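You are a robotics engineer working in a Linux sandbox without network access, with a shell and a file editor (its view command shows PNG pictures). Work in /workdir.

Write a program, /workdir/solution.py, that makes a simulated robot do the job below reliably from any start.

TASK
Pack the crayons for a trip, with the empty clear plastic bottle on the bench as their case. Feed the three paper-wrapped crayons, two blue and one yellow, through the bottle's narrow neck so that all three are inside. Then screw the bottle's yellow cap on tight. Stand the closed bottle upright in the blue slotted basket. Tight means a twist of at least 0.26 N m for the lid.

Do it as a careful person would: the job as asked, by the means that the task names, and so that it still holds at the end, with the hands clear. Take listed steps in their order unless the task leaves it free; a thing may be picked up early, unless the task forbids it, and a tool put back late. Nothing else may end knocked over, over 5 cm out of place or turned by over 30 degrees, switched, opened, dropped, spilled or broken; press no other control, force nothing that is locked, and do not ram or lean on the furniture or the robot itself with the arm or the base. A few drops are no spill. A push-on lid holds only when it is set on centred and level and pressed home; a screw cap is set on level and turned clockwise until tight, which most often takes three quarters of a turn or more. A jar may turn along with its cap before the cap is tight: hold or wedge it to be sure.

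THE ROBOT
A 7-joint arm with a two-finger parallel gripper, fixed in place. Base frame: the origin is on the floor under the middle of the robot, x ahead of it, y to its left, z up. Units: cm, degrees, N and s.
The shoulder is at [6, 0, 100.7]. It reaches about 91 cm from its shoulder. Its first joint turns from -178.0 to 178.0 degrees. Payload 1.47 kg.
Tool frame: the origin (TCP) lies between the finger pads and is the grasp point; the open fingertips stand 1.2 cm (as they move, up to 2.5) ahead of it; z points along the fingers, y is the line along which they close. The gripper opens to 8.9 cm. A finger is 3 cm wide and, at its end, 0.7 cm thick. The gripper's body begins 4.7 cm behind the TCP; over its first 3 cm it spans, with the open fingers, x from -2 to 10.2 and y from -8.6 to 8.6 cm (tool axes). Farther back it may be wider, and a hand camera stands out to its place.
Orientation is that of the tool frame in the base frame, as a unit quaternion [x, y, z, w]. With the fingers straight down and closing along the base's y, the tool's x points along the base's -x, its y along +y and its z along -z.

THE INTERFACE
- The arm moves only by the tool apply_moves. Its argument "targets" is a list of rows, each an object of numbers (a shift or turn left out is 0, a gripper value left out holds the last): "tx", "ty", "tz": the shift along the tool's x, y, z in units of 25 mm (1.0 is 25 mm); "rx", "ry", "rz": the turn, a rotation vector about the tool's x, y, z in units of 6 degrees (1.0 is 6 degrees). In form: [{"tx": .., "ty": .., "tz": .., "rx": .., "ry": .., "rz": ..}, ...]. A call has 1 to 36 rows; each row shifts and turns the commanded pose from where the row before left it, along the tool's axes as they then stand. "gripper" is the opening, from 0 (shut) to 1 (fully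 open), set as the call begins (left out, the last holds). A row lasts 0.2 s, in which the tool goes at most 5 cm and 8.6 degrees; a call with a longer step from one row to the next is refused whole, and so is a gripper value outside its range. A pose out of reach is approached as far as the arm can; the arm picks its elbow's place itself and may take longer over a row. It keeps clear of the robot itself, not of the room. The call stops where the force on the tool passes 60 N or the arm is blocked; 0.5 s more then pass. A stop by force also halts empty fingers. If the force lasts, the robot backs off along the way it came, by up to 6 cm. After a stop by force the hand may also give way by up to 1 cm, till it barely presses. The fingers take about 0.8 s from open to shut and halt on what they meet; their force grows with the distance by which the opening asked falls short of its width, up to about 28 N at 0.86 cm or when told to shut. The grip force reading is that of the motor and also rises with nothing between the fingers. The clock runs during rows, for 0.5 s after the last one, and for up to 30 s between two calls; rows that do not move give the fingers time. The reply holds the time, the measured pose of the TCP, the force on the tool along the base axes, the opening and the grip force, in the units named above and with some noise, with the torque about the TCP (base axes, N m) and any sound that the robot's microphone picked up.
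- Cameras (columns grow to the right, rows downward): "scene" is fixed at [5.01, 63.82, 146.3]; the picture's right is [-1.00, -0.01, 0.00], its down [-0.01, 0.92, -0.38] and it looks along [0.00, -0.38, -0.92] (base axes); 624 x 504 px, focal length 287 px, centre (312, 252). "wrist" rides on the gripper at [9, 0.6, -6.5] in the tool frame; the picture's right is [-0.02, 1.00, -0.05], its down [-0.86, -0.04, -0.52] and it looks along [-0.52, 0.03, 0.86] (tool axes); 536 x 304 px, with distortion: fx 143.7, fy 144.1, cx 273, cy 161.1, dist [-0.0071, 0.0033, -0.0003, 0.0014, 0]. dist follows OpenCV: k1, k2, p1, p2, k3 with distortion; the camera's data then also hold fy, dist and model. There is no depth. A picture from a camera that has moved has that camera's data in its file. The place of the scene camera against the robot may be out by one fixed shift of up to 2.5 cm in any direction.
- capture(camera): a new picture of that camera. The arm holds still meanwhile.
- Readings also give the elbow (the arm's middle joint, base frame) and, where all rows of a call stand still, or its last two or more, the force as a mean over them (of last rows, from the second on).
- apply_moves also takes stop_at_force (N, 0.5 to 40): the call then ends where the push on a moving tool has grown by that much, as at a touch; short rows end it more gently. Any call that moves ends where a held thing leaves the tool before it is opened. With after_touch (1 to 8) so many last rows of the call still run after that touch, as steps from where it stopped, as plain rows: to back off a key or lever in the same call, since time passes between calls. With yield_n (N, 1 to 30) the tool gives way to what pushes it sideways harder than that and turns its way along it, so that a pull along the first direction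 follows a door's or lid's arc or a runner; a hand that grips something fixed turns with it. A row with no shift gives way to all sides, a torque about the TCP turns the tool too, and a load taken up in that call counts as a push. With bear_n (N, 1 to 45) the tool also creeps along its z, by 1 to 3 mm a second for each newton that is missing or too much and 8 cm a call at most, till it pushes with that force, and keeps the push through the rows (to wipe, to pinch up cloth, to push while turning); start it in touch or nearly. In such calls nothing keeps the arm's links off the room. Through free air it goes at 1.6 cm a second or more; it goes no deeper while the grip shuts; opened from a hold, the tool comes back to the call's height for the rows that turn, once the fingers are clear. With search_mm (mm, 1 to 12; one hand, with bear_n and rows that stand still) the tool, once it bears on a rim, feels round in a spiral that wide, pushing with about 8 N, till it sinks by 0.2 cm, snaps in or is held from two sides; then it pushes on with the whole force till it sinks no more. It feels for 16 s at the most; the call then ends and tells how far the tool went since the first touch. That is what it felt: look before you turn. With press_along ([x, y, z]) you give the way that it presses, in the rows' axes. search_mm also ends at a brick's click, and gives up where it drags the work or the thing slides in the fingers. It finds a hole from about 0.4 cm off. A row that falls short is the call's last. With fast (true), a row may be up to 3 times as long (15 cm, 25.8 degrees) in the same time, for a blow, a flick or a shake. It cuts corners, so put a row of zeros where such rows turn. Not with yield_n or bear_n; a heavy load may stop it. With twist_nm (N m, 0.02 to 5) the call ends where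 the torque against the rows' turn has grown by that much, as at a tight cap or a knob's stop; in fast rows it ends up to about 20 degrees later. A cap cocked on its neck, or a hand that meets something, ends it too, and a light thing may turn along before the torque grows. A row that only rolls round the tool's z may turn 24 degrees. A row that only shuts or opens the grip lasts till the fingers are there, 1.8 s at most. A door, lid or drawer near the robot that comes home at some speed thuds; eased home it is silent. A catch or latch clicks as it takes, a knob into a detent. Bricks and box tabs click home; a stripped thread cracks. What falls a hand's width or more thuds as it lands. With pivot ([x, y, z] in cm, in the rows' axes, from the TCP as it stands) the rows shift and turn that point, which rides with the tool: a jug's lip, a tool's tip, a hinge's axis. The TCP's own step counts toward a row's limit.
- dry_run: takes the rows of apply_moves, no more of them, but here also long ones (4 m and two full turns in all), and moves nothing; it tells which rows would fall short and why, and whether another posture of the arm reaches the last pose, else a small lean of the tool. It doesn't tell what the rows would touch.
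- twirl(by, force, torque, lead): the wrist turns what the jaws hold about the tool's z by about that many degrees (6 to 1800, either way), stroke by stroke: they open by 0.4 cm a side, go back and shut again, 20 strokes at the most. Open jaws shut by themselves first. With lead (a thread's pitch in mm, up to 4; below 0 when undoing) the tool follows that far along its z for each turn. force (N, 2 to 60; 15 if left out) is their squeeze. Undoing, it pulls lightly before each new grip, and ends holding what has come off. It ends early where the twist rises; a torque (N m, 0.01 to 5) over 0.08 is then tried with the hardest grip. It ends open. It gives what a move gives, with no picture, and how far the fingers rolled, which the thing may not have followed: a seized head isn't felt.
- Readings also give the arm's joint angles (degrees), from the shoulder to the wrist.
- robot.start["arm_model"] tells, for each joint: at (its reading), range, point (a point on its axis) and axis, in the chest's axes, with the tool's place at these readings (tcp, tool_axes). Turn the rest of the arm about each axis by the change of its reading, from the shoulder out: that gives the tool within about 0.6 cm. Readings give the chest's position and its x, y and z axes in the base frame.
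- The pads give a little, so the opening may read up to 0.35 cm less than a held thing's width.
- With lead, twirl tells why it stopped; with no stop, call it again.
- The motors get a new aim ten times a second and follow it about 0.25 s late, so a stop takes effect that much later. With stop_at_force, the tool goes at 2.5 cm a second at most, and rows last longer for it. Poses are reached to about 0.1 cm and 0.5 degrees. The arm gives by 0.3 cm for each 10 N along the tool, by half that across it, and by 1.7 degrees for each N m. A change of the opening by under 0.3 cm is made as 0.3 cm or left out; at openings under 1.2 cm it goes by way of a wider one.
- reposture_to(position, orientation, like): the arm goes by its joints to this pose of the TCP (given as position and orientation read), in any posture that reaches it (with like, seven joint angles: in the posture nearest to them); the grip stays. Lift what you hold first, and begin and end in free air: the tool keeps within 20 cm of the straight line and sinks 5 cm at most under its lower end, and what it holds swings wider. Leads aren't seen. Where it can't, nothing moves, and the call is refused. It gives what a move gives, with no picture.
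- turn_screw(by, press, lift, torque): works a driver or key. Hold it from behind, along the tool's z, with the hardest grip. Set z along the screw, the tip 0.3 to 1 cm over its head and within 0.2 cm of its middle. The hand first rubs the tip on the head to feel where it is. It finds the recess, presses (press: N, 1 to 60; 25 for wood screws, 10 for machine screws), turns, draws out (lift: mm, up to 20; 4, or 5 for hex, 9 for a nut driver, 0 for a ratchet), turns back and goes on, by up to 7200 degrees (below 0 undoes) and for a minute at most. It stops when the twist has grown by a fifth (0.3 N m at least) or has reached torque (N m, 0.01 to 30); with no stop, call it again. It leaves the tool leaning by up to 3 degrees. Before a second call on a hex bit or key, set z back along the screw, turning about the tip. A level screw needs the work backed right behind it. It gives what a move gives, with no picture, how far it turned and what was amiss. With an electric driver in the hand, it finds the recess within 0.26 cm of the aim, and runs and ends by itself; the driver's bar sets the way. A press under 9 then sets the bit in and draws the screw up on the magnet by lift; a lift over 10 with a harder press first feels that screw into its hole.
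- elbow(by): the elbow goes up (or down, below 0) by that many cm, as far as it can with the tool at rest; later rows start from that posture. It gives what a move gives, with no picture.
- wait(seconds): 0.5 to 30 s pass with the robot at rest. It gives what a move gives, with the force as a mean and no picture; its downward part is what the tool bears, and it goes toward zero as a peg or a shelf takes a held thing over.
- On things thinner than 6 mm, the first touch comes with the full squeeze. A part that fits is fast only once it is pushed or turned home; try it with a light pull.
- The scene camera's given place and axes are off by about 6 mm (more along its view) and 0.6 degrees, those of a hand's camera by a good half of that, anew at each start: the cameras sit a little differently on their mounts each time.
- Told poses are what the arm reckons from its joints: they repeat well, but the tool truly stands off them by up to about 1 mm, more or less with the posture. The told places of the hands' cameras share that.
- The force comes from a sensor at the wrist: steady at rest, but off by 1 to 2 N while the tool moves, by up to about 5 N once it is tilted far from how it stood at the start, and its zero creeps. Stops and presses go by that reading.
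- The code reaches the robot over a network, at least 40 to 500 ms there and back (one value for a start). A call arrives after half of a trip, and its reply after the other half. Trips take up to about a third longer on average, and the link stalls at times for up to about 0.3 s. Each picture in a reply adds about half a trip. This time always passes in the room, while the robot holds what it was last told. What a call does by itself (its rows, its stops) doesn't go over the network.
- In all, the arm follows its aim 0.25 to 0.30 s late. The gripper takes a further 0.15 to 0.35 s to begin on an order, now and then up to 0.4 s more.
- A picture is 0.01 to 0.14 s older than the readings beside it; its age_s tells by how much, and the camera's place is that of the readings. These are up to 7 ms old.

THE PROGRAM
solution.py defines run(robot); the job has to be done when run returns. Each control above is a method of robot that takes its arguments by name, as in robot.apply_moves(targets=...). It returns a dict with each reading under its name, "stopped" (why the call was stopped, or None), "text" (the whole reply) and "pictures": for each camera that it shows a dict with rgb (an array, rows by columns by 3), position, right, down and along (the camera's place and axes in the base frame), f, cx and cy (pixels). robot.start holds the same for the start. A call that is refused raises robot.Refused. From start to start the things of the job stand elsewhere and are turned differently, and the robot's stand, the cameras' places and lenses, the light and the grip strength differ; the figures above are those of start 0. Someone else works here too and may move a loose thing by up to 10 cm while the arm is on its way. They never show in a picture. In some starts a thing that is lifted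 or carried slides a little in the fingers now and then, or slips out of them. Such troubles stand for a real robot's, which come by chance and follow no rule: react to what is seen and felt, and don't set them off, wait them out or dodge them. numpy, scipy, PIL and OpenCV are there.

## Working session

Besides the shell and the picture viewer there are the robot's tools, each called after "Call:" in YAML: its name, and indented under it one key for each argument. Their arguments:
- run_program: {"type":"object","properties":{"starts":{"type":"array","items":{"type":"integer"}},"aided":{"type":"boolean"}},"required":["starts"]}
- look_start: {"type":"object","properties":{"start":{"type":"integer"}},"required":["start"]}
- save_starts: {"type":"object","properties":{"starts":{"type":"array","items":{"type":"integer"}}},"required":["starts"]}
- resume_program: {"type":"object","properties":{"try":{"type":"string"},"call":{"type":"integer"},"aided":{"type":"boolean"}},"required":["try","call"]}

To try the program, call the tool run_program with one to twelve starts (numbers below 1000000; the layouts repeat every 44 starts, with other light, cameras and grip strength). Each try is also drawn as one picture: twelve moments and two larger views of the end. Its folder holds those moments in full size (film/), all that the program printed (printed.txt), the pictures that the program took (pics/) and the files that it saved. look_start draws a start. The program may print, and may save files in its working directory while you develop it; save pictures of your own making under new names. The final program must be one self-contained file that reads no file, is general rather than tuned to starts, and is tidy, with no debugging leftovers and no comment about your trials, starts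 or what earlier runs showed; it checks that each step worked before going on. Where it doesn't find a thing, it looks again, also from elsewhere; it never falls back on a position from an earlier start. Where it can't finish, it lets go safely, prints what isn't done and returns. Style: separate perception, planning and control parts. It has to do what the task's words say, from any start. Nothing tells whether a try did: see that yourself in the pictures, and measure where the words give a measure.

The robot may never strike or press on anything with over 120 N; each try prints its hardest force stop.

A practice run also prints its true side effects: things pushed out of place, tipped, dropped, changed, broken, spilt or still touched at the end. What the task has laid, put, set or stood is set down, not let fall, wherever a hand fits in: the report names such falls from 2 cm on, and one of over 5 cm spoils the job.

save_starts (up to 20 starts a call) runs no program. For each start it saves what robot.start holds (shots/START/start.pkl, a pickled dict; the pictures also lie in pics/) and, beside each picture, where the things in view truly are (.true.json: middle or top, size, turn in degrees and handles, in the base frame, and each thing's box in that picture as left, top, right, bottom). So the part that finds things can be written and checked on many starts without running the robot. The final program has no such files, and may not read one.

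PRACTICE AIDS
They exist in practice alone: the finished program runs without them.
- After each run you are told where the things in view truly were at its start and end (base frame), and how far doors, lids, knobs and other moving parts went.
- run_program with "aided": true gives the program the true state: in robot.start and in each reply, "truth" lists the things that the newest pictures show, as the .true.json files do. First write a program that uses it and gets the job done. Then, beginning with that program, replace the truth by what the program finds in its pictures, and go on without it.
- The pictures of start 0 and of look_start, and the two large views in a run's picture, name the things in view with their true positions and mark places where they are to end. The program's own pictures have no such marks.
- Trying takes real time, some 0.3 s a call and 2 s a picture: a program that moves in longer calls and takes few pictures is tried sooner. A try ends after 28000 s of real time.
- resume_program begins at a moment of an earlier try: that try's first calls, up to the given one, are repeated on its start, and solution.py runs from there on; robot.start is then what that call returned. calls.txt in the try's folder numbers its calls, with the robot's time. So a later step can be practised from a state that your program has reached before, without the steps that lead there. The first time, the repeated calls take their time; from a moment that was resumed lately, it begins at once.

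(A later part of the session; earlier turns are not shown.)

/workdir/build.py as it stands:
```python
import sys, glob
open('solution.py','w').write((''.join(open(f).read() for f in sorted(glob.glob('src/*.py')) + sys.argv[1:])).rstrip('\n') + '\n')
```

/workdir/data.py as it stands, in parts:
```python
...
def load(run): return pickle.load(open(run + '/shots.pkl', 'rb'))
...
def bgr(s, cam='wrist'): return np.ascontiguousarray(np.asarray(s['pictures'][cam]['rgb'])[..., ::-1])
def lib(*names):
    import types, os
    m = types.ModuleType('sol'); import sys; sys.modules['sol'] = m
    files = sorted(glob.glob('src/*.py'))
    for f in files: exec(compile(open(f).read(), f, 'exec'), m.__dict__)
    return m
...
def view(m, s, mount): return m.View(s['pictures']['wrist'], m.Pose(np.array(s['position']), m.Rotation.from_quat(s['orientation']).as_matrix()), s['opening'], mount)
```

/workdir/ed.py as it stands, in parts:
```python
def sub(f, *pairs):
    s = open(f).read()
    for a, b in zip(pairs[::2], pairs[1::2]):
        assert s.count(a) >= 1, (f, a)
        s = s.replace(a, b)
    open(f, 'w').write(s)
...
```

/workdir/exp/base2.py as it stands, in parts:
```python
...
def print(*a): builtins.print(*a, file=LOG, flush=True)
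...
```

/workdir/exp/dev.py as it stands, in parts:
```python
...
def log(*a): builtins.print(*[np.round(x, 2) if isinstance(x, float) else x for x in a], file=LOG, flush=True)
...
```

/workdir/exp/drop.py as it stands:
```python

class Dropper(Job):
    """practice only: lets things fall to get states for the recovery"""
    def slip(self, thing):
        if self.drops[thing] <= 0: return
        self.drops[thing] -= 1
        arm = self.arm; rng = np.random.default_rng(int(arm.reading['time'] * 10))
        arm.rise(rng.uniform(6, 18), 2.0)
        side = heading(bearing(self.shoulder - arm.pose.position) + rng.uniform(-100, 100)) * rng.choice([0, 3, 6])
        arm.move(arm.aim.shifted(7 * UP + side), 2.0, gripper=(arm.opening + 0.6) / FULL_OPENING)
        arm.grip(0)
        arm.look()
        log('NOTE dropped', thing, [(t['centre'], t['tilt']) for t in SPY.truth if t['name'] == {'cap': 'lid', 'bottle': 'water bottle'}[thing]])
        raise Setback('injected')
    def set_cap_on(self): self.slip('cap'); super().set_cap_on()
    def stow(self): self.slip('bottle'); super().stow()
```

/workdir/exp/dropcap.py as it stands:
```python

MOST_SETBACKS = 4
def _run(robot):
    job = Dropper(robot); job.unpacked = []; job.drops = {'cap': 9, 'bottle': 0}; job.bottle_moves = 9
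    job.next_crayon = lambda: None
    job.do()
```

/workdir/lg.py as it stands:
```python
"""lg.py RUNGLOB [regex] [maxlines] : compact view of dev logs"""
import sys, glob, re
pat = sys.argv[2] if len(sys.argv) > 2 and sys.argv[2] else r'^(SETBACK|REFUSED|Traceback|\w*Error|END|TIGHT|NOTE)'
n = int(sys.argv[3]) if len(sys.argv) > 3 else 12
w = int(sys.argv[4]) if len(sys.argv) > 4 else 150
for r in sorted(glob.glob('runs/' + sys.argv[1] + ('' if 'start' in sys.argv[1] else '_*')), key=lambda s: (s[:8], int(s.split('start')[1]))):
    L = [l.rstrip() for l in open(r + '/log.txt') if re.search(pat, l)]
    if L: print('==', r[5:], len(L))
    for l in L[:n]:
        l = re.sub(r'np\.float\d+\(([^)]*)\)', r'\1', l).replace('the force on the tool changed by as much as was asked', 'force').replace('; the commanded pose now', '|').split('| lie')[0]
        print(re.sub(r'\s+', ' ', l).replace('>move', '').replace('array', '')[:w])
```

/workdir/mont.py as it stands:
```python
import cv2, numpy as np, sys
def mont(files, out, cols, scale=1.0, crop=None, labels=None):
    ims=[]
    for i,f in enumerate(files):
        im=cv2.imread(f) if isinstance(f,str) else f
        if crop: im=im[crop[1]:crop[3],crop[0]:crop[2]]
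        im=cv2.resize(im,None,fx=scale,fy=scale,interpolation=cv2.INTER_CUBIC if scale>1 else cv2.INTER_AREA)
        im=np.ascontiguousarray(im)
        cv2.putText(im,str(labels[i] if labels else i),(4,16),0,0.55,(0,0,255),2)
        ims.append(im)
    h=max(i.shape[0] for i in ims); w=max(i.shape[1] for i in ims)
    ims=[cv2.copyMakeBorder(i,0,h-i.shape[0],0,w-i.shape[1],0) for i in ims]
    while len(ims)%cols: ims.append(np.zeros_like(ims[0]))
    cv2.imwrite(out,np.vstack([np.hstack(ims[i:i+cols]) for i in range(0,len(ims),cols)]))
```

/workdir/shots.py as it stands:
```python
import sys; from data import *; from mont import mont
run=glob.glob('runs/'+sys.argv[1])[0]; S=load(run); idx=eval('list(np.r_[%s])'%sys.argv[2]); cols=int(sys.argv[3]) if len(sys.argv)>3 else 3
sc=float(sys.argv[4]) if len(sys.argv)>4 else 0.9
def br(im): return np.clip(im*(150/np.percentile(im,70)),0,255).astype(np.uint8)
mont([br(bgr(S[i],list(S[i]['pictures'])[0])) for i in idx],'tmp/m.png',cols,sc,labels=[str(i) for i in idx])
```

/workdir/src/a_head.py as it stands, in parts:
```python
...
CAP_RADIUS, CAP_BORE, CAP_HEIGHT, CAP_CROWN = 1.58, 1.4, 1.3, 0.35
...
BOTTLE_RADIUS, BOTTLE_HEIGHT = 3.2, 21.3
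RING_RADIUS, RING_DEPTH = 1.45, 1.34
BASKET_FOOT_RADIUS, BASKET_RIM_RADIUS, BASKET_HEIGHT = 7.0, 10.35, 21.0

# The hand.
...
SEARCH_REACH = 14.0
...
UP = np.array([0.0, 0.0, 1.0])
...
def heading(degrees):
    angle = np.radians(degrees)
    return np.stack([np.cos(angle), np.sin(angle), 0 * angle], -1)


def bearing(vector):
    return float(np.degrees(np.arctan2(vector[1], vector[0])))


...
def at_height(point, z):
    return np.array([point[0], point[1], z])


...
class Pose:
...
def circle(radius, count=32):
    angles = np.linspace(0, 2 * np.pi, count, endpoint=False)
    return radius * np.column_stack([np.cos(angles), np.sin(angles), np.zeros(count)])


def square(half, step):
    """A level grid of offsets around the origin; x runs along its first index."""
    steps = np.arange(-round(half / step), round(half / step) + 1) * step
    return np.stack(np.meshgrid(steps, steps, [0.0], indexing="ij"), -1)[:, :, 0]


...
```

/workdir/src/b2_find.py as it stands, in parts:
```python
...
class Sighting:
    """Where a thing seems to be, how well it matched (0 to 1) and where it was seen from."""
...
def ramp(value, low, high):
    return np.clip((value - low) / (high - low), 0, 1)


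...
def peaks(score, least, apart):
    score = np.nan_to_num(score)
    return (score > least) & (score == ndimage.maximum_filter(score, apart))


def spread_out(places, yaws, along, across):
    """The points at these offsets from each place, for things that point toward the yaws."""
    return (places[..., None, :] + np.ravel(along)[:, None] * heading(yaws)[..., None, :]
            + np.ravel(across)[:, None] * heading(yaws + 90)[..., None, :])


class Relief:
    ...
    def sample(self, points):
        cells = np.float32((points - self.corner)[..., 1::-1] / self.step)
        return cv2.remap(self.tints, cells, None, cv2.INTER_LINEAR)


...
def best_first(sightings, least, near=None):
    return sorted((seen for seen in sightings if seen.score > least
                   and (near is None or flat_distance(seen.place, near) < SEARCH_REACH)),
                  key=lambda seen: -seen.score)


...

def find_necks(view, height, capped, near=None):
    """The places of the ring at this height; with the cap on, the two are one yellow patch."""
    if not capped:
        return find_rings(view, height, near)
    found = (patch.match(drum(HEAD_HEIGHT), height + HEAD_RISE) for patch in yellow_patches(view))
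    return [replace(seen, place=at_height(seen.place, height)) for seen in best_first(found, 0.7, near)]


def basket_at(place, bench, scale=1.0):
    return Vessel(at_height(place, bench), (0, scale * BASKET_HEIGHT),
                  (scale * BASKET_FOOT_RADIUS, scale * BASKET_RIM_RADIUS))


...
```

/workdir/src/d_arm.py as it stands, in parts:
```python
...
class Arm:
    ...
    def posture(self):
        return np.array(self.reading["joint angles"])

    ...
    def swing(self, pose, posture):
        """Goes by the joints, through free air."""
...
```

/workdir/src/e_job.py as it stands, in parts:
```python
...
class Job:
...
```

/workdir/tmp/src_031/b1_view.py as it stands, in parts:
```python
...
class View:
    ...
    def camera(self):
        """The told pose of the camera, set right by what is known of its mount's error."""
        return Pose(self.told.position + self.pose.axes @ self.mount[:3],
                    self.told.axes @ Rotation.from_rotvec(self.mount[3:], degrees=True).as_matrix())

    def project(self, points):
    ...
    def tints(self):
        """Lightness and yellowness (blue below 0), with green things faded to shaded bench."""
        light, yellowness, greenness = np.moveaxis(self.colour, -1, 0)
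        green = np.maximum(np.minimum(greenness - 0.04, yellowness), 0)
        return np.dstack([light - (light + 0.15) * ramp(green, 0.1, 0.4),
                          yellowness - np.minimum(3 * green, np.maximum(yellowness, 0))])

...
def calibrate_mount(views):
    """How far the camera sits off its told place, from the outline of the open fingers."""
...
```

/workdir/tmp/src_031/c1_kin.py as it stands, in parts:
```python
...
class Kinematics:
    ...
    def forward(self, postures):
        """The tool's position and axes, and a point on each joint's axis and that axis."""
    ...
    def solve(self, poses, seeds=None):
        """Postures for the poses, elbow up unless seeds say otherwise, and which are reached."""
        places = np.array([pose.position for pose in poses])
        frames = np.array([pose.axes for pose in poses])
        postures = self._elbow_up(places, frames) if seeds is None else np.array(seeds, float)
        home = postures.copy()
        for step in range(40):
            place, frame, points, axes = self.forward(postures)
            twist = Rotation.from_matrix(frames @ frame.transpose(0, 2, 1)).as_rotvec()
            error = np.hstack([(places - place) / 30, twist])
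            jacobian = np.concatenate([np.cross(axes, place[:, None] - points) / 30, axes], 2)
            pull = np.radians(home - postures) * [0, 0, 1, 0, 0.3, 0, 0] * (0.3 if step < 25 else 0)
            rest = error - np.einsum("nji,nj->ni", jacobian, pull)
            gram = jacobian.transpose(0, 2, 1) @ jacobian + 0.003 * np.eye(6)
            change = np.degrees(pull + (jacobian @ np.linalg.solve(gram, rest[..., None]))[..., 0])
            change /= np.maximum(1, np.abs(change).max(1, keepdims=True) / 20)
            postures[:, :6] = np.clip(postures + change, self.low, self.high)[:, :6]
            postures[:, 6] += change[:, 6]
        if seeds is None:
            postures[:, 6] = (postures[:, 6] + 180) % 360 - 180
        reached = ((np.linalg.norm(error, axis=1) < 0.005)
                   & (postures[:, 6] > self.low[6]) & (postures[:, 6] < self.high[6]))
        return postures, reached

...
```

```bash
cd /workdir && python3 - <<'E'
from data import *
S=load('runs/062_start1041')
s=S[31]; print({k:v for k,v in s.items() if k in('position','orientation','joint angles','elbow')})
L=lib(); print(L.Rotation.from_quat(s['orientation']).as_matrix())
E
python3 lg.py 062_start1041 "^( ?8[0-8]|4[2-9]) |^PLAN a cr|CRAYON|BENCH" 40 200; python3 lg.py 062_start1041 "^(12[2-9]|13[0-9]|14[0-3]) " 30 140 | grep -v rest; ls runs/062_start1041/film
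```

```text
{'position': [16.39, 56.08, 108.49], 'orientation': [0.602, 0.652, 0.313, -0.338], 'joint angles': [47.2, 5.2, 17.4, 104.9, -128.4, -30.1, 112.8], 'elbow': [9.98, 6.69, 129.4]}
[[-0.05  1.   -0.06]
 [ 0.57  0.08  0.82]
 [ 0.82  0.   -0.58]]
== 062_start1041 18
PLAN a crayon CrayonGrasp(flip=1, pitch=25.0, offset=2.0, skew=20) 5.43
CRAYON [ 7.5 57.2 76.39] 100.0 0.94
BENCH 75.86 -0.13
PLAN a crayon CrayonGrasp(flip=1, pitch=35.0, offset=2.0, skew=0) 0.45
CRAYON [22.34 41.17 76.26] 116.5 0.94
BENCH 75.87 0.01
 80 shot 27 feed_crayon>look HELD crayon [0.3 0.03 3.28] tilt 90
 81 134.9 feed_crayon>touch_down [ 37.38 25.66 100.75] F [-0.5 -0.2 -0.1] Mz -0.05 op 0.8
 82 shot 28 feed_crayon>look HELD crayon [0.31 0.03 3.31] tilt 90
 83 136.4 feed_crayon>grip [ 37.38 25.66 100.78] F [-0.4 -0.1 -0.1] Mz -0.04 op 2.21 heard: thud
 84 138.1 follow><genexpr> [ 37.37 25.66 105.62] F [-0.4 -0.4 -0.3] Mz -0.05 op 2.21
 85 140.4 follow><genexpr> [ 36.19 30.1 109.29] F [ 0.1 -0.4 -0.1] Mz 0.01 op 2.21
PLAN a crayon CrayonGrasp(flip=0, pitch=55.0, offset=2.0, skew=20) 6.47
 86 142.1 pick_crayon>approach>grip [ 36.18 30.11 109.31] F [-0.1 -0.5 -0.1] Mz 0.0 op 3.58
 87 145.9 pick_crayon>approach>go_to>swing [ 16.29 56.23 108.55] F [-0.1 -0.2 0.1] Mz -0.01 op 3.58 q[ 50 5 14 104 -128 -30 112]
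 88 157.8 follow><genexpr> [15.48 66.74 82.59] F [-0.5 -0.3 -0.1] Mz -0.06 op 3.58
CRAYON [15.86 69.86 76.27] 74.5 0.89
BENCH 75.86 -0.01
== 062_start1041 22
123 shot 34 look HELD crayon [-0.04 -0.03 4.1 ] tilt 2
131 shot 35 look HELD crayon [-0.04 -0.03 4.1 ] tilt 2
139 shot 36 look HELD crayon [-0.04 -0.03 4.1 ] tilt 2
00_0s.png
01_18s.png
02_29s.png
03_54s.png
04_74s.png
05_93s.png
06_114s.png
07_135s.png
08_158s.png
09_188s.png
10_209s.png
11_250s.png
```

```bash
cd /workdir && python3 shots.py 062_start1041 29,31 2 1.4 && python3 - <<'E'
import cv2, numpy as np
a=cv2.imread('tmp/m.png'); b=cv2.imread('runs/062_start1041/film/09_188s.png'); print(a.shape,b.shape)
b=cv2.resize(b,None,fx=min(1.3,a.shape[1]/b.shape[1]),fy=min(1.3,a.shape[1]/b.shape[1])); b=np.pad(b,((0,0),(0,a.shape[1]-b.shape[1]),(0,0)))
cv2.imwrite('tmp/m3.png',np.vstack([a,b]))
E
tail -12 runs/062_start1041/log.txt | cut -c1-160
```

```text
(426, 1500, 3) (400, 640, 3)
144 228.1 lay_down>go_to>swing>rest [ 16.39  56.08 108.49] F [-0.7  0.  -0.2] Mz -0.06 op 0.8  
REFUSED let_go>lay_down>go_to>swing reposture_to it found no way there; nothing moved
145 229.4 lay_down>go_to>swing>rest [ 16.39  56.08 108.49] F [-0.7 -0.1 -0.2] Mz -0.07 op 0.8  
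REFUSED let_go>lay_down>go_to>swing reposture_to it found no way there; nothing moved
146 230.7 lay_down>go_to>swing>rest [ 16.39  56.08 108.49] F [-0.8  0.  -0.2] Mz -0.08 op 0.8  
147 238.6 let_go>touch_down>move [16.32 56.18 90.43] F [-0.6  0.2  0.2] Mz -0.05 op 0.8  
148 244.7 let_go>touch_down>move [16.41 56.24 78.56] F [-0.4 -0.1  1.2] Mz -0.04 op 0.8  stopped in row 24: the force on the tool changed by as much as was aske
149 246.0 let_go>release>grip [16.3  56.24 78.54] F [-0.3 -0.3 -0.2] Mz -0.03 op 1.22  
150 247.5 let_go>release>grip [16.3  56.24 78.55] F [-0.2 -0.3 -0.2] Mz -0.02 op 4.61  
151 250.2 let_go>rise>move [16.38 56.23 88.51] F [-0.5 -0.3 -0.2] Mz -0.06 op 4.61  
END ['blue'] False 0.0 False 6
cpu 10.79
```

View /workdir/tmp/m3.png

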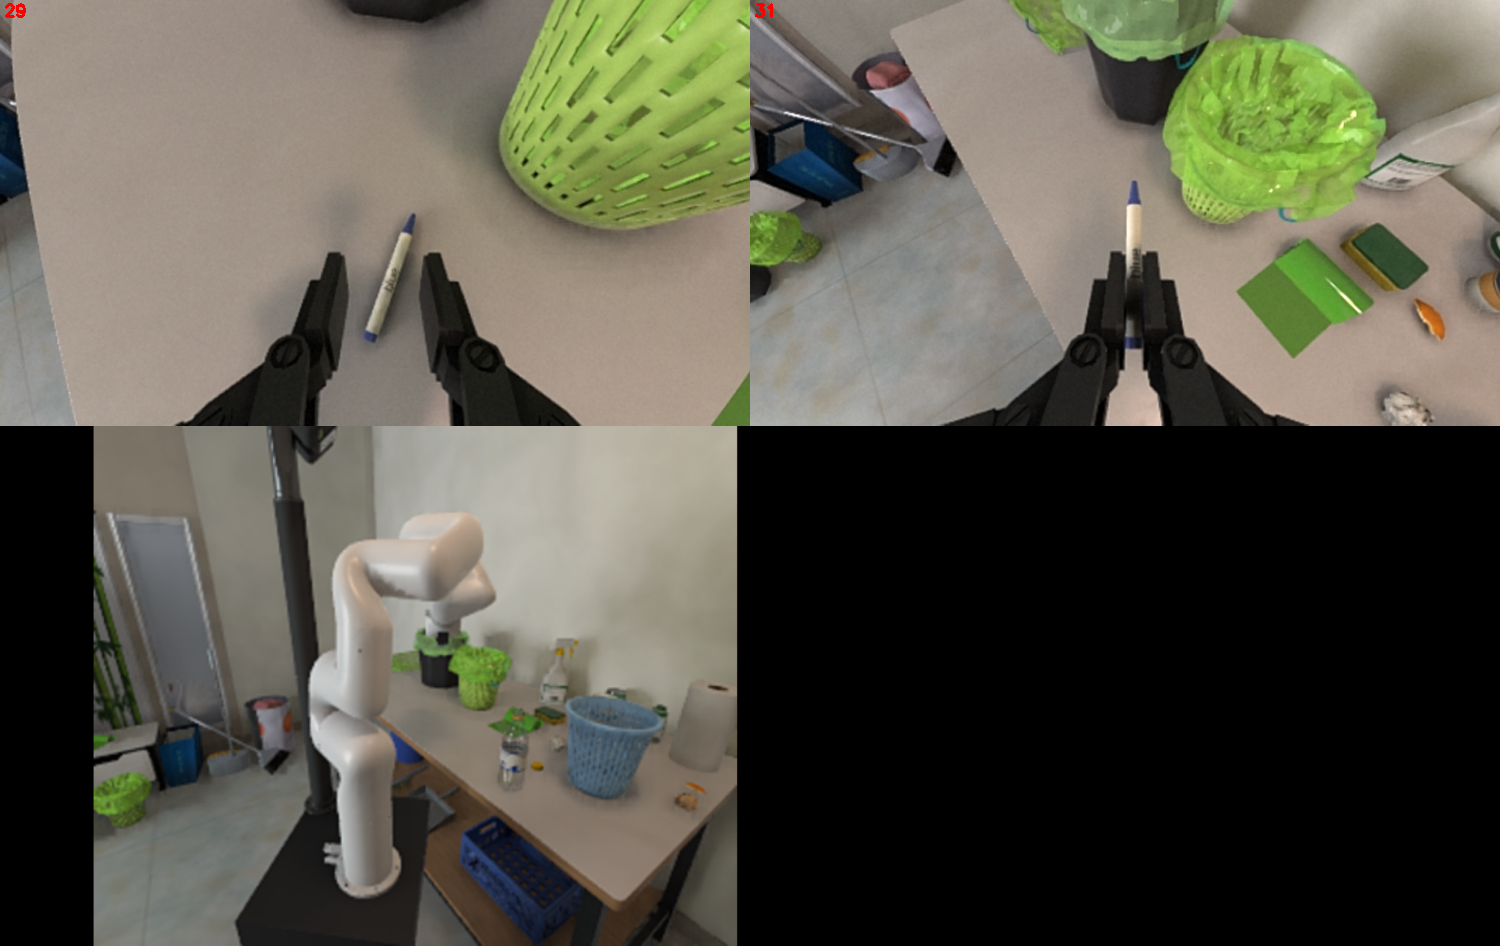

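```bash
cd /workdir
cat > exp/refuse.py <<'E'

def _run(robot):
    job = Job(robot); arm = job.arm; K = job.kinematics
    def go(q, tag):
        p, f = K.forward(q)[:2]; ok = arm.swing(Pose(p[0], f[0]), np.array(q, float)); log('NOTE', tag, ok, p[0], arm.posture); return ok
    q0 = arm.posture.copy(); log('NOTE', q0, K.low, K.high)
    for j, d in ((0, 5), (5, 10), (5, -10), (4, 20), (6, -30), (3, -10)):
        q = q0.copy(); q[j] += d
        if go(q, (j, d)): go(q0, 'back')
    goal = np.array([40, 5, 0, 90, 0, 60, 0.0])
    for s in (1, .8, .6, .4, .2):
        if go(q0 + s * (goal - q0), s): go(q0, 'back')
E
python3 build.py exp/dev.py exp/refuse.py
```

```text
(no output)
```

Call:
resume_program:
  try: "062_start1041"
  call: 95
  aided: true

```text
start 1041: the program ran to its end; ended at 207 s after 22 calls; force stops 0; side effects: none; picture: runs/063_start1041/film.png
truly, at the start (base frame, cm): crayon middle [15.9, 69.8, 76.3], turned 74.0 degrees; bottle top [36.7, 28.0, 76.3], turned 178.0 degrees; crayon middle [22.3, 41.2, 76.3], turned 117.0 degrees; water bottle middle [36.7, 28.0, 86.5], turned 178.0 degrees; waste basket middle [59.3, 31.6, 86.4], turned 52.0 degrees
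truly, at the end (base frame, cm): crayon middle [14.5, 59.0, 76.3], turned 101.0 degrees; bottle top [36.7, 28.0, 76.3], turned 178.0 degrees; crayon middle [35.0, 28.6, 80.9], turned 166.0 degrees; crayon middle [36.7, 28.1, 80.9], turned -92.0 degrees; water bottle middle [36.7, 28.0, 86.5], turned 178.0 degrees; green basket's bag middle [30.7, 81.2, 89.7]; green basket's bag drawstring middle [30.9, 82.1, 90.0]; waste basket middle [30.9, 81.2, 86.4], turned 40.0 degrees; wad of stained kitchen paper middle [31.0, 81.3, 79.8], turned 125.0 degrees; outer folded bag strip middle [45.2, 64.5, 77.0], its own corners [[33.2, 62.2, 75.9], [41.0, 53.0, 75.9], [49.2, 60.0, 75.9], [41.4, 69.1, 75.9]], 37% lying open; bin bag roll middle [46.7, 65.8, 77.8], turned -50.0 degrees; inner folded bag strip middle [46.7, 65.8, 77.5], its own corners [[41.4, 69.2, 75.9], [49.2, 60.0, 75.9], [50.9, 61.4, 76.0], [43.1, 70.5, 76.0]], 15% lying open
```

```bash
cd /workdir && grep -h -E "NOTE|Trace|Error" runs/063*/log.txt | cut -c1-200
```

```text
NOTE [  47.2    5.1   17.5  104.9 -128.5  -30.1  112.9] [-169. -110. -169.    3. -169.  -89. -169.] [169. 112. 169. 175. 169. 172. 169.]
NOTE (0, 5) True [ 11.46  56.74 108.52] [  50.3    5.1   19.7  104.8 -129.1  -29.8  113.6]
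NOTE back True [ 16.38  56.05 108.52] [  47.6    5.2   17.2  104.7 -128.7  -30.2  113.1]
NOTE (5, 10) True [ 20.28  58.13 109.38] [  48.7    5.2   16.2  104.3 -130.1  -20.4  114.9]
NOTE back True [ 16.38  56.05 108.52] [  47.7    5.    16.9  105.  -128.4  -30.   112.9]
NOTE (5, -10) True [ 12.74  53.43 108.17] [  47.6    5.    17.3  104.8 -128.8  -40.   113.2]
NOTE back True [ 16.38  56.05 108.52] [  48.     5.2   16.8  104.4 -129.2  -30.2  113.6]
NOTE (4, 20) True [ 14.52  59.1  114.05] [  46.     5.2   18.9  104.8 -108.8  -30.   113.1]
NOTE back False [ 16.38  56.05 108.52] [  46.8    5.2   17.5  105.5 -124.3  -30.2  110. ]
NOTE (6, -30) True [ 16.38  56.05 108.52] [  45.6    5.3   19.4  104.5 -129.4  -30.1   83.8]
NOTE back True [ 16.38  56.05 108.52] [  48.     5.3   16.5  104.7 -128.4  -30.4  112.9]
NOTE (3, -10) True [ 17.87  58.65 117.07] [  48.5    5.1   16.1   94.6 -128.5  -30.5  113.2]
NOTE back True [ 16.38  56.05 108.52] [  48.5    4.9   16.2  105.  -128.7  -29.8  113.3]
NOTE 1 True [ 51.89  38.5  115.01] [32.1  5.1  8.4 89.9 -1.  60.1  0.7]
NOTE back True [ 16.38  56.05 108.52] [  51.6    4.9   12.8  105.2 -127.3  -30.3  112. ]
NOTE 0.8 True [ 55.16  42.23 119.37] [ 34.    5.1  11.4  92.9 -27.   42.3  23.5]
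NOTE back True [ 16.38  56.05 108.52] [  52.1    4.9   11.9  105.6 -126.   -30.5  110.5]
NOTE 0.6 True [ 51.68  50.03 123.74] [ 40.1   5.1   9.8  95.9 -51.9  23.8  45.5]
NOTE back True [ 16.38  56.05 108.52] [  49.6    5.1   15.1  104.9 -128.2  -30.3  112.7]
NOTE 0.4 True [ 41.39  57.94 123.79] [ 42.5   5.1  12.4  99.  -76.4   6.   67.1]
NOTE back True [ 16.38  56.05 108.52] [  51.8    4.7   12.4  105.6 -126.7  -30.2  111.3]
NOTE 0.2 True [ 27.77  60.88 117.99] [  46.6    5.3   13.1  101.2 -105.4  -12.3   93.1]
NOTE back True [ 16.38  56.05 108.52] [  52.9    5.    11.3  105.  -127.   -30.6  111.8]
```

```bash
cd /workdir && python3 lg.py 062_start1012 "^( ?4[2-9]|50) |^PLAN a cr|CRAYON|BENCH" 16 200 | head -16; python3 lg.py 060_start1036 "^( ?8[3-9]|9[01]) |^PLAN a cr|CRAYON|BENCH" 30 200 | tail -18; python3 - <<'E'
from data import *
from mont import mont
ims=[]
for r,n in (('062_start1012',49),('060_start1036',90)):
    S=load('runs/'+r); i=[k for k,s in enumerate(S) if s['n']>n][0]
    for k in (i-1,i): ims.append(bgr(S[k])); print(r,k,[(t['centre'],t['yaw']) for t in S[k]['truth'] if t['name']=='crayon'])
mont(ims,'tmp/m.png',2,1.2)
E
```

```text
== 062_start1012 20
PLAN a crayon CrayonGrasp(flip=1, pitch=35.0, offset=2.0, skew=0) 1.98
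 42 47.8 pick_crayon>approach>go_to>swing [ 12.25 64.09 109. ] F [-0.3 0.2 0.1] Mz 0.03 op 3.6 q[100 44 -6 39 -30 99 92]
 43 58.8 follow><genexpr> [12.25 64.04 83.02] F [0. 0. 0.1] Mz 0.04 op 3.6
 44 60.7 follow><genexpr> [14.44 66.15 83. ] F [ 0.1 0. -0.4] Mz 0.04 op 3.6
 45 shot 19 pick_crayon>look
CRAYON [16.72 66.19 76.51] 178.5 0.93
 46 62.3 pick_crayon [14.54 66.29 79.91] F [0.1 0.1 0.1] Mz 0.04 op 3.0
 47 64.8 pick_crayon>touch_down [14.51 66.28 78.89] F [ 0.4 -0.3 0.7] Mz 0.04 op 3.0 stopped in row 10: force
BENCH 75.97 -0.14
 48 66.3 pick_crayon>take>grip [14.52 66.27 78.88] F [0.3 0. 0. ] Mz 0.04 op 0.0
 49 67.5 pick_crayon>take>grip [14.52 66.28 78.89] F [ 0.5 -0.1 0.1] Mz 0.05 op 3.0
PLAN a crayon CrayonGrasp(flip=1, pitch=35.0, offset=2.0, skew=0) 0.69
CRAYON [17.66 60.69 76.37] 169.5 0.92
BENCH 75.97 -0.01
PLAN a crayon CrayonGrasp(flip=1, pitch=35.0, offset=2.0, skew=0) 1.98
CRAYON [44.42 40.81 77.22] 246.0 0.93
BENCH 76.91 0.09
PLAN a crayon CrayonGrasp(flip=0, pitch=25.0, offset=2.0, skew=0) 3.22
CRAYON [54.12 20.87 77.31] 249.0 0.95
BENCH 76.9 -0.01
PLAN a crayon CrayonGrasp(flip=0, pitch=35.0, offset=2.0, skew=0) 0.18
 83 142.1 pick_crayon>approach>grip [ 43.09 8.46 109.36] F [0. 0.1 0.2] Mz 0.0 op 3.6
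 84 145.2 pick_crayon>approach>go_to>swing [ 38.72 55.54 109.72] F [0.4 0.1 0.3] Mz -0.02 op 3.6 q[ 74 18 -6 82 -30 63 69]
 85 157.2 follow><genexpr> [38.62 55.59 83.84] F [0.1 0.1 0.3] Mz -0.01 op 3.6
 86 shot 29 pick_crayon>look
CRAYON [40.73 55.8 77.3 ] 9.0 0.96
 87 159.2 pick_crayon [38.48 55.42 80.66] F [0.1 0.2 0.1] Mz -0.02 op 2.99
 88 161.5 pick_crayon>touch_down [38.48 55.46 79.82] F [0. 0.1 0.1] Mz -0.01 op 2.99 stopped in row 8: force
BENCH 76.91 0.02
 89 163.0 pick_crayon>take>grip [38.48 55.45 79.81] F [-0.1 0.1 0.5] Mz -0.02 op 0.0
PLAN a crayon CrayonGrasp(flip=0, pitch=55.0, offset=2.0, skew=0) 1.73
CRAYON [43.75 47.52 77.31] 23.5 0.95
BENCH 76.9 -0.01
062_start1012 19 [([16.7, 66.3, 76.3], 179.0), ([7.4, 58.5, 76.3], -131.0), ([21.2, 41.7, 76.3], 116.0)]
062_start1012 20 [([17.6, 60.7, 76.4], 169.0), ([7.4, 58.5, 76.3], -131.0), ([21.2, 41.7, 76.3], 116.0)]
060_start1036 29 [([43.2, 6.7, 81.7], -58.0), ([40.7, 55.8, 77.3], 9.0), ([42.4, 6.7, 81.8], 124.0)]
060_start1036 30 [([43.2, 6.7, 81.7], -58.0), ([43.7, 47.4, 77.3], 24.0), ([42.4, 6.7, 81.8], 124.0)]
```

View /workdir/tmp/m.png

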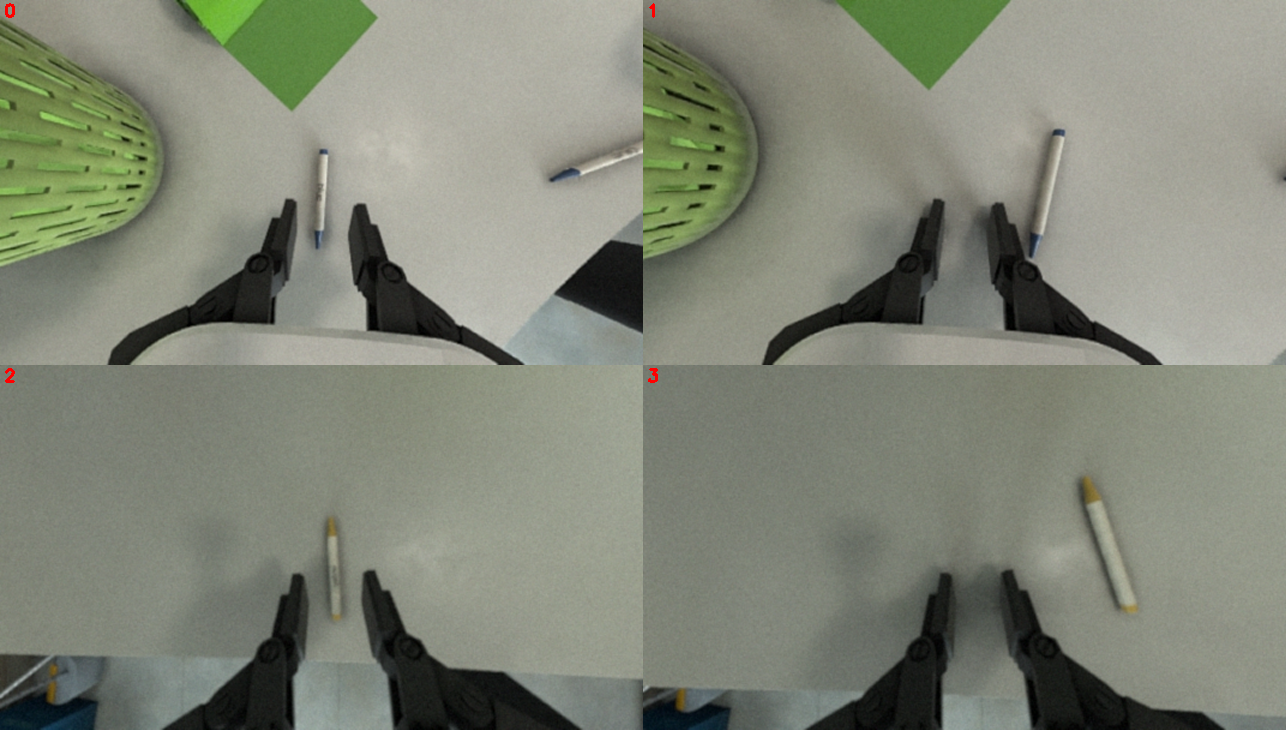

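```bash
cd /workdir
python3 - <<'E'
from data import *
L=lib(); tiles=[]; out=[]
for r,n in (('062_start1012',329),('062_start1018',317),('060_start1034',267),('057_start4',0)):
    S=load('runs/'+r)
    if n==0: continue
    mount=L.calibrate_mount([view(L,s,np.zeros(6)) for s in S[:19]])
    V=[s for s in S if s['n']>n and 'survey' in s['tag']]
    B=[t for s in V[:19] for t in s['truth'] if t['name']=='water bottle'][-1]; print(r,B)
    for k in range(3):
        if len(V)>=19*(k+1): out.append((r,V[19*k:19*k+19],mount,B))
    V=V[:19]; c=np.array(B['centre'])
    V.sort(key=lambda s: np.linalg.norm(np.array(s['pictures']['wrist']['position'])-c))
    for s in [V[k] for k in (0,1,3,5)]:
        u=view(L,s,mount).project(c).astype(int)+100
        im=np.pad(bgr(s),((100,100),(100,100),(0,0)))[u[1]-65:u[1]+65,u[0]-65:u[0]+65]
        tiles.append(cv2.resize(im,(390,390),interpolation=cv2.INTER_CUBIC))
pickle.dump(out,open('tmp/lying.pkl','wb'))
cv2.imwrite('tmp/m.png',np.vstack([np.hstack(tiles[i:i+4]) for i in range(0,len(tiles),4)]))
E
```

```text
062_start1012 {'name': 'water bottle', 'centre': [11.0, 53.2, 79.0], 'size': [6.4, 6.4, 21.3], 'yaw': -134.0, 'tilt': 90, 'foot_top_z': [75.1, 83.0]}
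062_start1018 {'name': 'water bottle', 'centre': [46.9, 33.9, 79.6], 'size': [6.4, 6.4, 21.3], 'yaw': -164.0, 'tilt': 90, 'foot_top_z': [75.7, 83.6]}
060_start1034 {'name': 'water bottle', 'centre': [15.7, 51.8, 79.3], 'size': [6.4, 6.4, 21.3], 'yaw': -178.0, 'tilt': 90, 'foot_top_z': [75.3, 83.3]}
```

View /workdir/tmp/m.png

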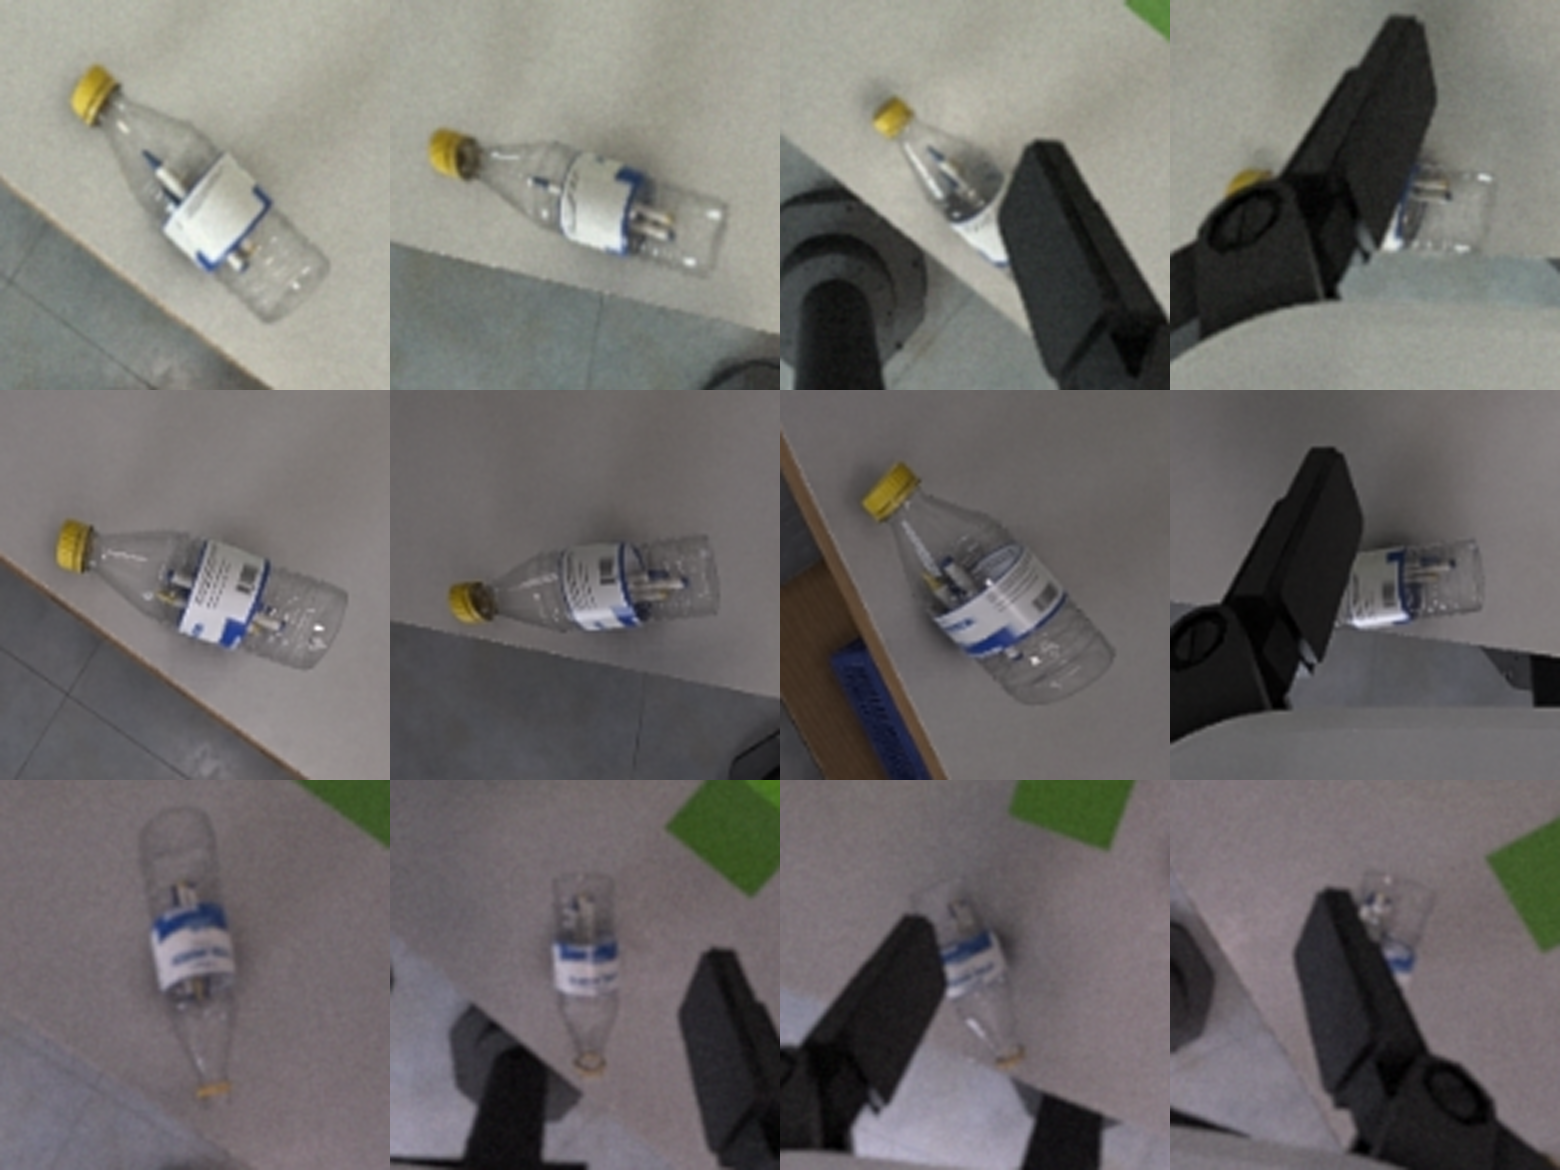

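```bash
cd /workdir && grep -h -E "passe|blocked|limit" runs/0{58,59,60,62}*/log.txt | cut -c1-220 | head; python3 - <<'E'
from data import *
L=lib(); seen=set()
for r,V,mount,B in pickle.load(open('tmp/lying.pkl','rb')):
    if r in seen: continue
    seen.add(r); c=np.array(B['centre']); a=L.heading(B['yaw']-90)  # guess
    views=[view(L,s,mount) for s in V]; views=[v for v in views if v.camera.position[2]<c[2]+45]
    tint=lambda p: np.ma.median(np.ma.masked_invalid([v.sample(v.tints[...,1],p) for v in views]),0).filled(0)
    ang=np.radians(np.linspace(-55,55,12)); arc=np.outer(np.cos(ang),L.UP)+np.outer(np.sin(ang),np.cross(a,L.UP))
    if tint(c+9.3*a+1.5*arc).mean()<tint(c-9.3*a+1.5*arc).mean(): a=-a
    print(r,L.bearing(-a),c+9.31*a)
    d=np.arange(5,14,0.4); print(' d',d); T=tint(c+(d[:,None,None]-10.65)*a+3.2*arc); print(' mean',T.mean(1)); print(' p75',np.percentile(T,75,1))
    d=np.arange(18.8,22.4,0.3); print(' d',d,tint(c+(d[:,None,None]-10.65)*a+1.5*arc).mean(1))
E
```

```text
288 408.0 follow><genexpr>>move [35.43 35.61 95.69] F [-1.3 -1.9  5.7] Mz -0.01 op 3.2  stops so far: 1, the hardest at 86 N | stopped in row 8: the force on the tool passed its limit at 86 N (the readings are from after
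SETBACK the arm was stopped on its way | stopped in row 8: the force on the tool passed its limit at 86 N (the readings are from after the stop); the commanded pose is now the measured one
292 413.8 follow><genexpr>>move [35.24 35.3  95.24] F [ 0.   0.5 -2. ] Mz 0.02 op 3.47  stops so far: 2, the hardest at 103 N | stopped in row 7: the force on the tool passed its limit at 103 N (the readings are from aft
SETBACK the arm was stopped on its way | stopped in row 7: the force on the tool passed its limit at 103 N (the readings are from after the stop); the commanded pose is now the measured one
296 419.1 follow><genexpr>>move [35.31 35.42 94.72] F [-1.7 -1.4  2.5] Mz 0.02 op 3.73  stops so far: 3, the hardest at 103 N | stopped in row 8: the force on the tool passed its limit at 81 N (the readings are from afte
SETBACK the arm was stopped on its way | stopped in row 8: the force on the tool passed its limit at 81 N (the readings are from after the stop); the commanded pose is now the measured one
300 424.6 follow><genexpr>>move [35.34 35.25 94.49] F [-2.  -2.6  4.7] Mz 0.04 op 3.83  stops so far: 4, the hardest at 103 N | stopped in row 8: the force on the tool passed its limit at 79 N (the readings are from afte
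SETBACK the arm was stopped on its way | stopped in row 8: the force on the tool passed its limit at 79 N (the readings are from after the stop); the commanded pose is now the measured one
304 429.7 follow><genexpr>>move [35.36 35.27 93.9 ] F [ 0.5 -0.5 -2. ] Mz 0.0 op 4.39  stops so far: 5, the hardest at 103 N | stopped in row 8: the force on the tool passed its limit at 83 N (the readings are from after
SETBACK the arm was stopped on its way | stopped in row 8: the force on the tool passed its limit at 83 N (the readings are from after the stop); the commanded pose is now the measured one
062_start1012 -44.00000000000001 [ 4.3  59.67 79.  ]
 d [ 5.   5.4  5.8  6.2  6.6  7.   7.4  7.8  8.2  8.6  9.   9.4  9.8 10.2 10.6 11.  11.4 11.8 12.2 12.6 13.  13.4 13.8]
 mean [-0.01 -0.01 -0.02 -0.1  -0.23 -0.15 -0.11 -0.07 -0.02  0.01  0.01  0.01  0.01  0.01  0.01 -0.02 -0.04 -0.02  0.01  0.01  0.02  0.02  0.01]
 p75 [ 0.01  0.01 -0.01 -0.08 -0.17 -0.05  0.    0.    0.    0.04  0.04  0.04  0.04  0.04  0.05  0.02  0.   -0.    0.01  0.02  0.03  0.02  0.02]
 d [18.8 19.1 19.4 19.7 20.  20.3 20.6 20.9 21.2 21.5 21.8 22.1] [0.1  0.16 0.3  0.47 0.59 0.77 0.86 0.92 0.85 0.64 0.31 0.1 ]
062_start1018 -74.00000000000003 [44.33 42.85 79.6 ]
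 d [ 5.   5.4  5.8  6.2  6.6  7.   7.4  7.8  8.2  8.6  9.   9.4  9.8 10.2 10.6 11.  11.4 11.8 12.2 12.6 13.  13.4 13.8]
 mean [-0.   -0.01 -0.04 -0.15 -0.23 -0.14 -0.11 -0.07 -0.01 -0.   -0.   -0.01 -0.01 -0.01 -0.01 -0.04 -0.06 -0.01 -0.    0.    0.    0.01  0.02]
 p75 [ 0.01 -0.   -0.02 -0.09 -0.17 -0.03  0.    0.02  0.02  0.02  0.02  0.02  0.02  0.02  0.01 -0.03 -0.04 -0.    0.01  0.01  0.01  0.01  0.02]
 d [18.8 19.1 19.4 19.7 20.  20.3 20.6 20.9 21.2 21.5 21.8 22.1] [0.05 0.07 0.17 0.37 0.57 0.78 0.83 0.9  0.84 0.71 0.42 0.16]
060_start1034 91.99999999999999 [16.02 42.5  79.3 ]
 d [ 5.   5.4  5.8  6.2  6.6  7.   7.4  7.8  8.2  8.6  9.   9.4  9.8 10.2 10.6 11.  11.4 11.8 12.2 12.6 13.  13.4 13.8]
 mean [ 0.01 -0.   -0.02 -0.09 -0.23 -0.4  -0.45 -0.26 -0.08 -0.01 -0.01 -0.05 -0.09 -0.06 -0.03 -0.03 -0.05 -0.02 -0.02 -0.01 -0.   -0.   -0.  ]
 p75 [ 0.02  0.02 -0.   -0.08 -0.17 -0.34 -0.41 -0.24 -0.05  0.01  0.   -0.04 -0.07 -0.04 -0.03 -0.03 -0.04 -0.01 -0.02 -0.    0.    0.    0.  ]
 d [18.8 19.1 19.4 19.7 20.  20.3 20.6 20.9 21.2 21.5 21.8 22.1] [0.02 0.04 0.1  0.18 0.22 0.18 0.11 0.06 0.03 0.02 0.02 0.02]
```

```bash
cd /workdir && grep -h -B3 -A3 -E "passed its" runs/060*/log.txt | cut -c1-170 | head -8; cat ed.py; cp -r src src_060; python3 - <<'E'
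from ed import *
sub('src/a_head.py', "RING_RADIUS, RING_DEPTH = 1.45, 1.34\n", "RING_RADIUS, RING_DEPTH = 1.45, 1.34\nRING_HEIGHT, LABEL_EDGE = BOTTLE_HEIGHT - RING_DEPTH, 6.7\n")
sub('src/c1_kin.py', """        if seeds is None:
            postures[:, 6] = (postures[:, 6] + 180) % 360 - 180
""", """        if seeds is None:
            flipped = (postures[:, 5] < 0) & (np.abs(postures[:, 4]) > 90)
            postures[flipped, 4:] = postures[flipped, 4:] * [1, -1, 1] + [180, 0, 180]
            postures = (postures + 180) % 360 - 180
""")
sub('src/b2_find.py', '''def find_necks(view''', '''def shows_hollow(view, cap, bench):
    """Whether the cap lies open side up: its top would be evenly lit, but its inside isn't."""
    top = at_height(cap, bench + CAP_HEIGHT) + [circle(radius) for radius in (0.3, 0.6, 0.9, 1.1)]
    light = view.sample(view.colour, top) @ [1, 1 / 3, 0]
    return np.ptp(np.percentile(light, [10, 90])) > 0.32


def find_necks(view''',
'''def basket_at(''', '''def find_fallen_bottle(views, bench, near, reach=SEARCH_REACH):
    """The yellow head of a lying bottle and the yaw from there to its label's blue edge, or None."""
    def tint(points):
        samples = [view.sample(view.tints[..., 1], points) for view in views]
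        return np.ma.median(np.ma.masked_invalid(samples), 0).filled(0)

    grid = at_height(near, bench + BOTTLE_RADIUS) + square(reach, 0.25)
    yellow = -ndimage.gaussian_laplace(np.clip(tint(grid), 0, 0.3), 5.0) * 5.0 ** 2
    yaws, along = np.meshgrid(np.arange(0.0, 360.0, 2.0), np.arange(-0.6, 1.6, 0.3))
    up, across, _ = BOTTLE_RADIUS * heading(np.linspace(-65, 65, 12)).T
    edges = (RING_HEIGHT - LABEL_EDGE + along)[..., None] * heading(yaws)
    edge, below = (spread_out(edges, yaws, step, across) + np.outer(up, UP) for step in (0.0, 1.2))
    found = []
    for head in grid[peaks(yellow, 0.02, 11)]:
        steps = np.minimum(tint(head + below), 0) - tint(head + edge)
        scores = ramp(steps, 0.02, 0.14).mean(-1)
        best = scores > scores.max() - 0.1
        yaw = bearing(heading(yaws[best]).sum(0))
        found.append(Sighting(head, scores.max(), views[0].camera.position, yaw))
    return next(iter(best_first(found, 0.7)), None)


def basket_at(''')
E
python3 - <<'E'
from data import *
import time
L=lib()
L.best_first0=L.best_first
def bf(f,least,near=None): 
    f=list(f); print('    ',sorted([round(float(s.score),2) for s in f])[::-1][:6]); return L.best_first0(f,least,near)
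L.best_first=bf
for r,V,mount,B in pickle.load(open('tmp/lying.pkl','rb')):
    c=np.array(B['centre']); views=[view(L,s,mount) for s in V]; views=[v for v in views if v.camera.position[2]<c[2]+45]
    t=time.time(); f=L.find_fallen_bottle(views,c[2]-3.2,c+[10,0,0],45); print(r,f and (f.place,f.yaw,f.score),time.time()-t)
E
```

```text
268 451.6 bear_and_turn>press>move [ 9.62 46.68 99.09] F [ 1.1  1.2 41.8] Mz 0.01 op 0.0  
269 453.2 bear_and_turn>press>move [ 9.66 46.73 99.07] F [ 0.6  1.1 53.7] Mz 0.01 op 0.0  
270 454.3 bear_and_turn>press>move [ 9.65 46.65 99.07] F [ 0.6  1.4 59.2] Mz 0.01 op 0.0  
271 455.8 bear_and_turn>press>move [ 9.67 46.79 99.19] F [0.6 0.3 3.7] Mz 0.0 op 0.0  stops so far: 1, the hardest at 61 N | stopped in row 1: the force on the tool passe
TWIST 57.0 0.46 False False [3.45 0.01] -0.01 0.0
272 457.0 bear_and_turn>press>move [ 9.62 46.69 99.16] F [0.5 0.5 9. ] Mz 0.01 op 0.0  stops so far: 1, the hardest at 61 N
273 458.2 bear_and_turn>press>move [ 9.67 46.69 99.14] F [ 0.6  0.6 14.2] Mz -0.02 op 0.0  stops so far: 1, the hardest at 61 N
def sub(f, *pairs):
    s = open(f).read()
    for a, b in zip(pairs[::2], pairs[1::2]):
        assert s.count(a) >= 1, (f, a)
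        s = s.replace(a, b)
    open(f, 'w').write(s)
def cut(f, a, b, new):
    s = open(f).read(); i = s.index(a); j = s.index(b, i + 1) if b else len(s)
    open(f, 'w').write(s[:i] + new + s[j:])
     [0.93, 0.45, 0.39, 0.35, 0.34, 0.33]
062_start1012 (array([ 3.5, 60.7, 79. ]), -45.000000000000014, np.float32(0.9338517)) 0.8050720691680908
     [0.93, 0.51, 0.38, 0.32, 0.18, 0.1]
062_start1012 (array([ 3.5 , 60.45, 79.  ]), -45.000000000000014, np.float32(0.93160605)) 0.6003596782684326
     [0.93, 0.35, 0.33, 0.24, 0.05, 0.04]
062_start1012 (array([ 3.5 , 60.45, 79.  ]), -44.00000000000002, np.float32(0.93001467)) 0.5950617790222168
     [0.89, 0.33, 0.28, 0.18, 0.17, 0.08]
062_start1018 (array([43.9 , 43.65, 79.6 ]), -74.66663657794041, np.float32(0.88616973)) 0.7800483703613281
     [0.92, 0.49, 0.44, 0.37, 0.3, 0.23]
062_start1018 (array([43.9 , 43.65, 79.6 ]), -73.99999999999999, np.float32(0.9180171)) 0.5635206699371338
     [0.9, 0.51, 0.5, 0.46, 0.34, 0.23]
062_start1018 (array([43.65, 43.65, 79.6 ]), -73.0, np.float32(0.89975756)) 0.71830153465271
     [1.0, 0.56, 0.55, 0.53, 0.53, 0.48]
060_start1034 (array([16.2, 42.3, 79.3]), 91.33336342205959, np.float32(1.0)) 0.8892302513122559
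     [1.0, 0.58, 0.57, 0.5, 0.47, 0.39]
060_start1034 (array([16.2 , 42.55, 79.3 ]), 91.33336342205959, np.float32(1.0)) 1.158874273300171
     [1.0, 0.67, 0.66, 0.58, 0.56, 0.56]
060_start1034 (array([15.7, 42.3, 79.3]), 89.59994150257367, np.float32(1.0)) 0.9296791553497314
```

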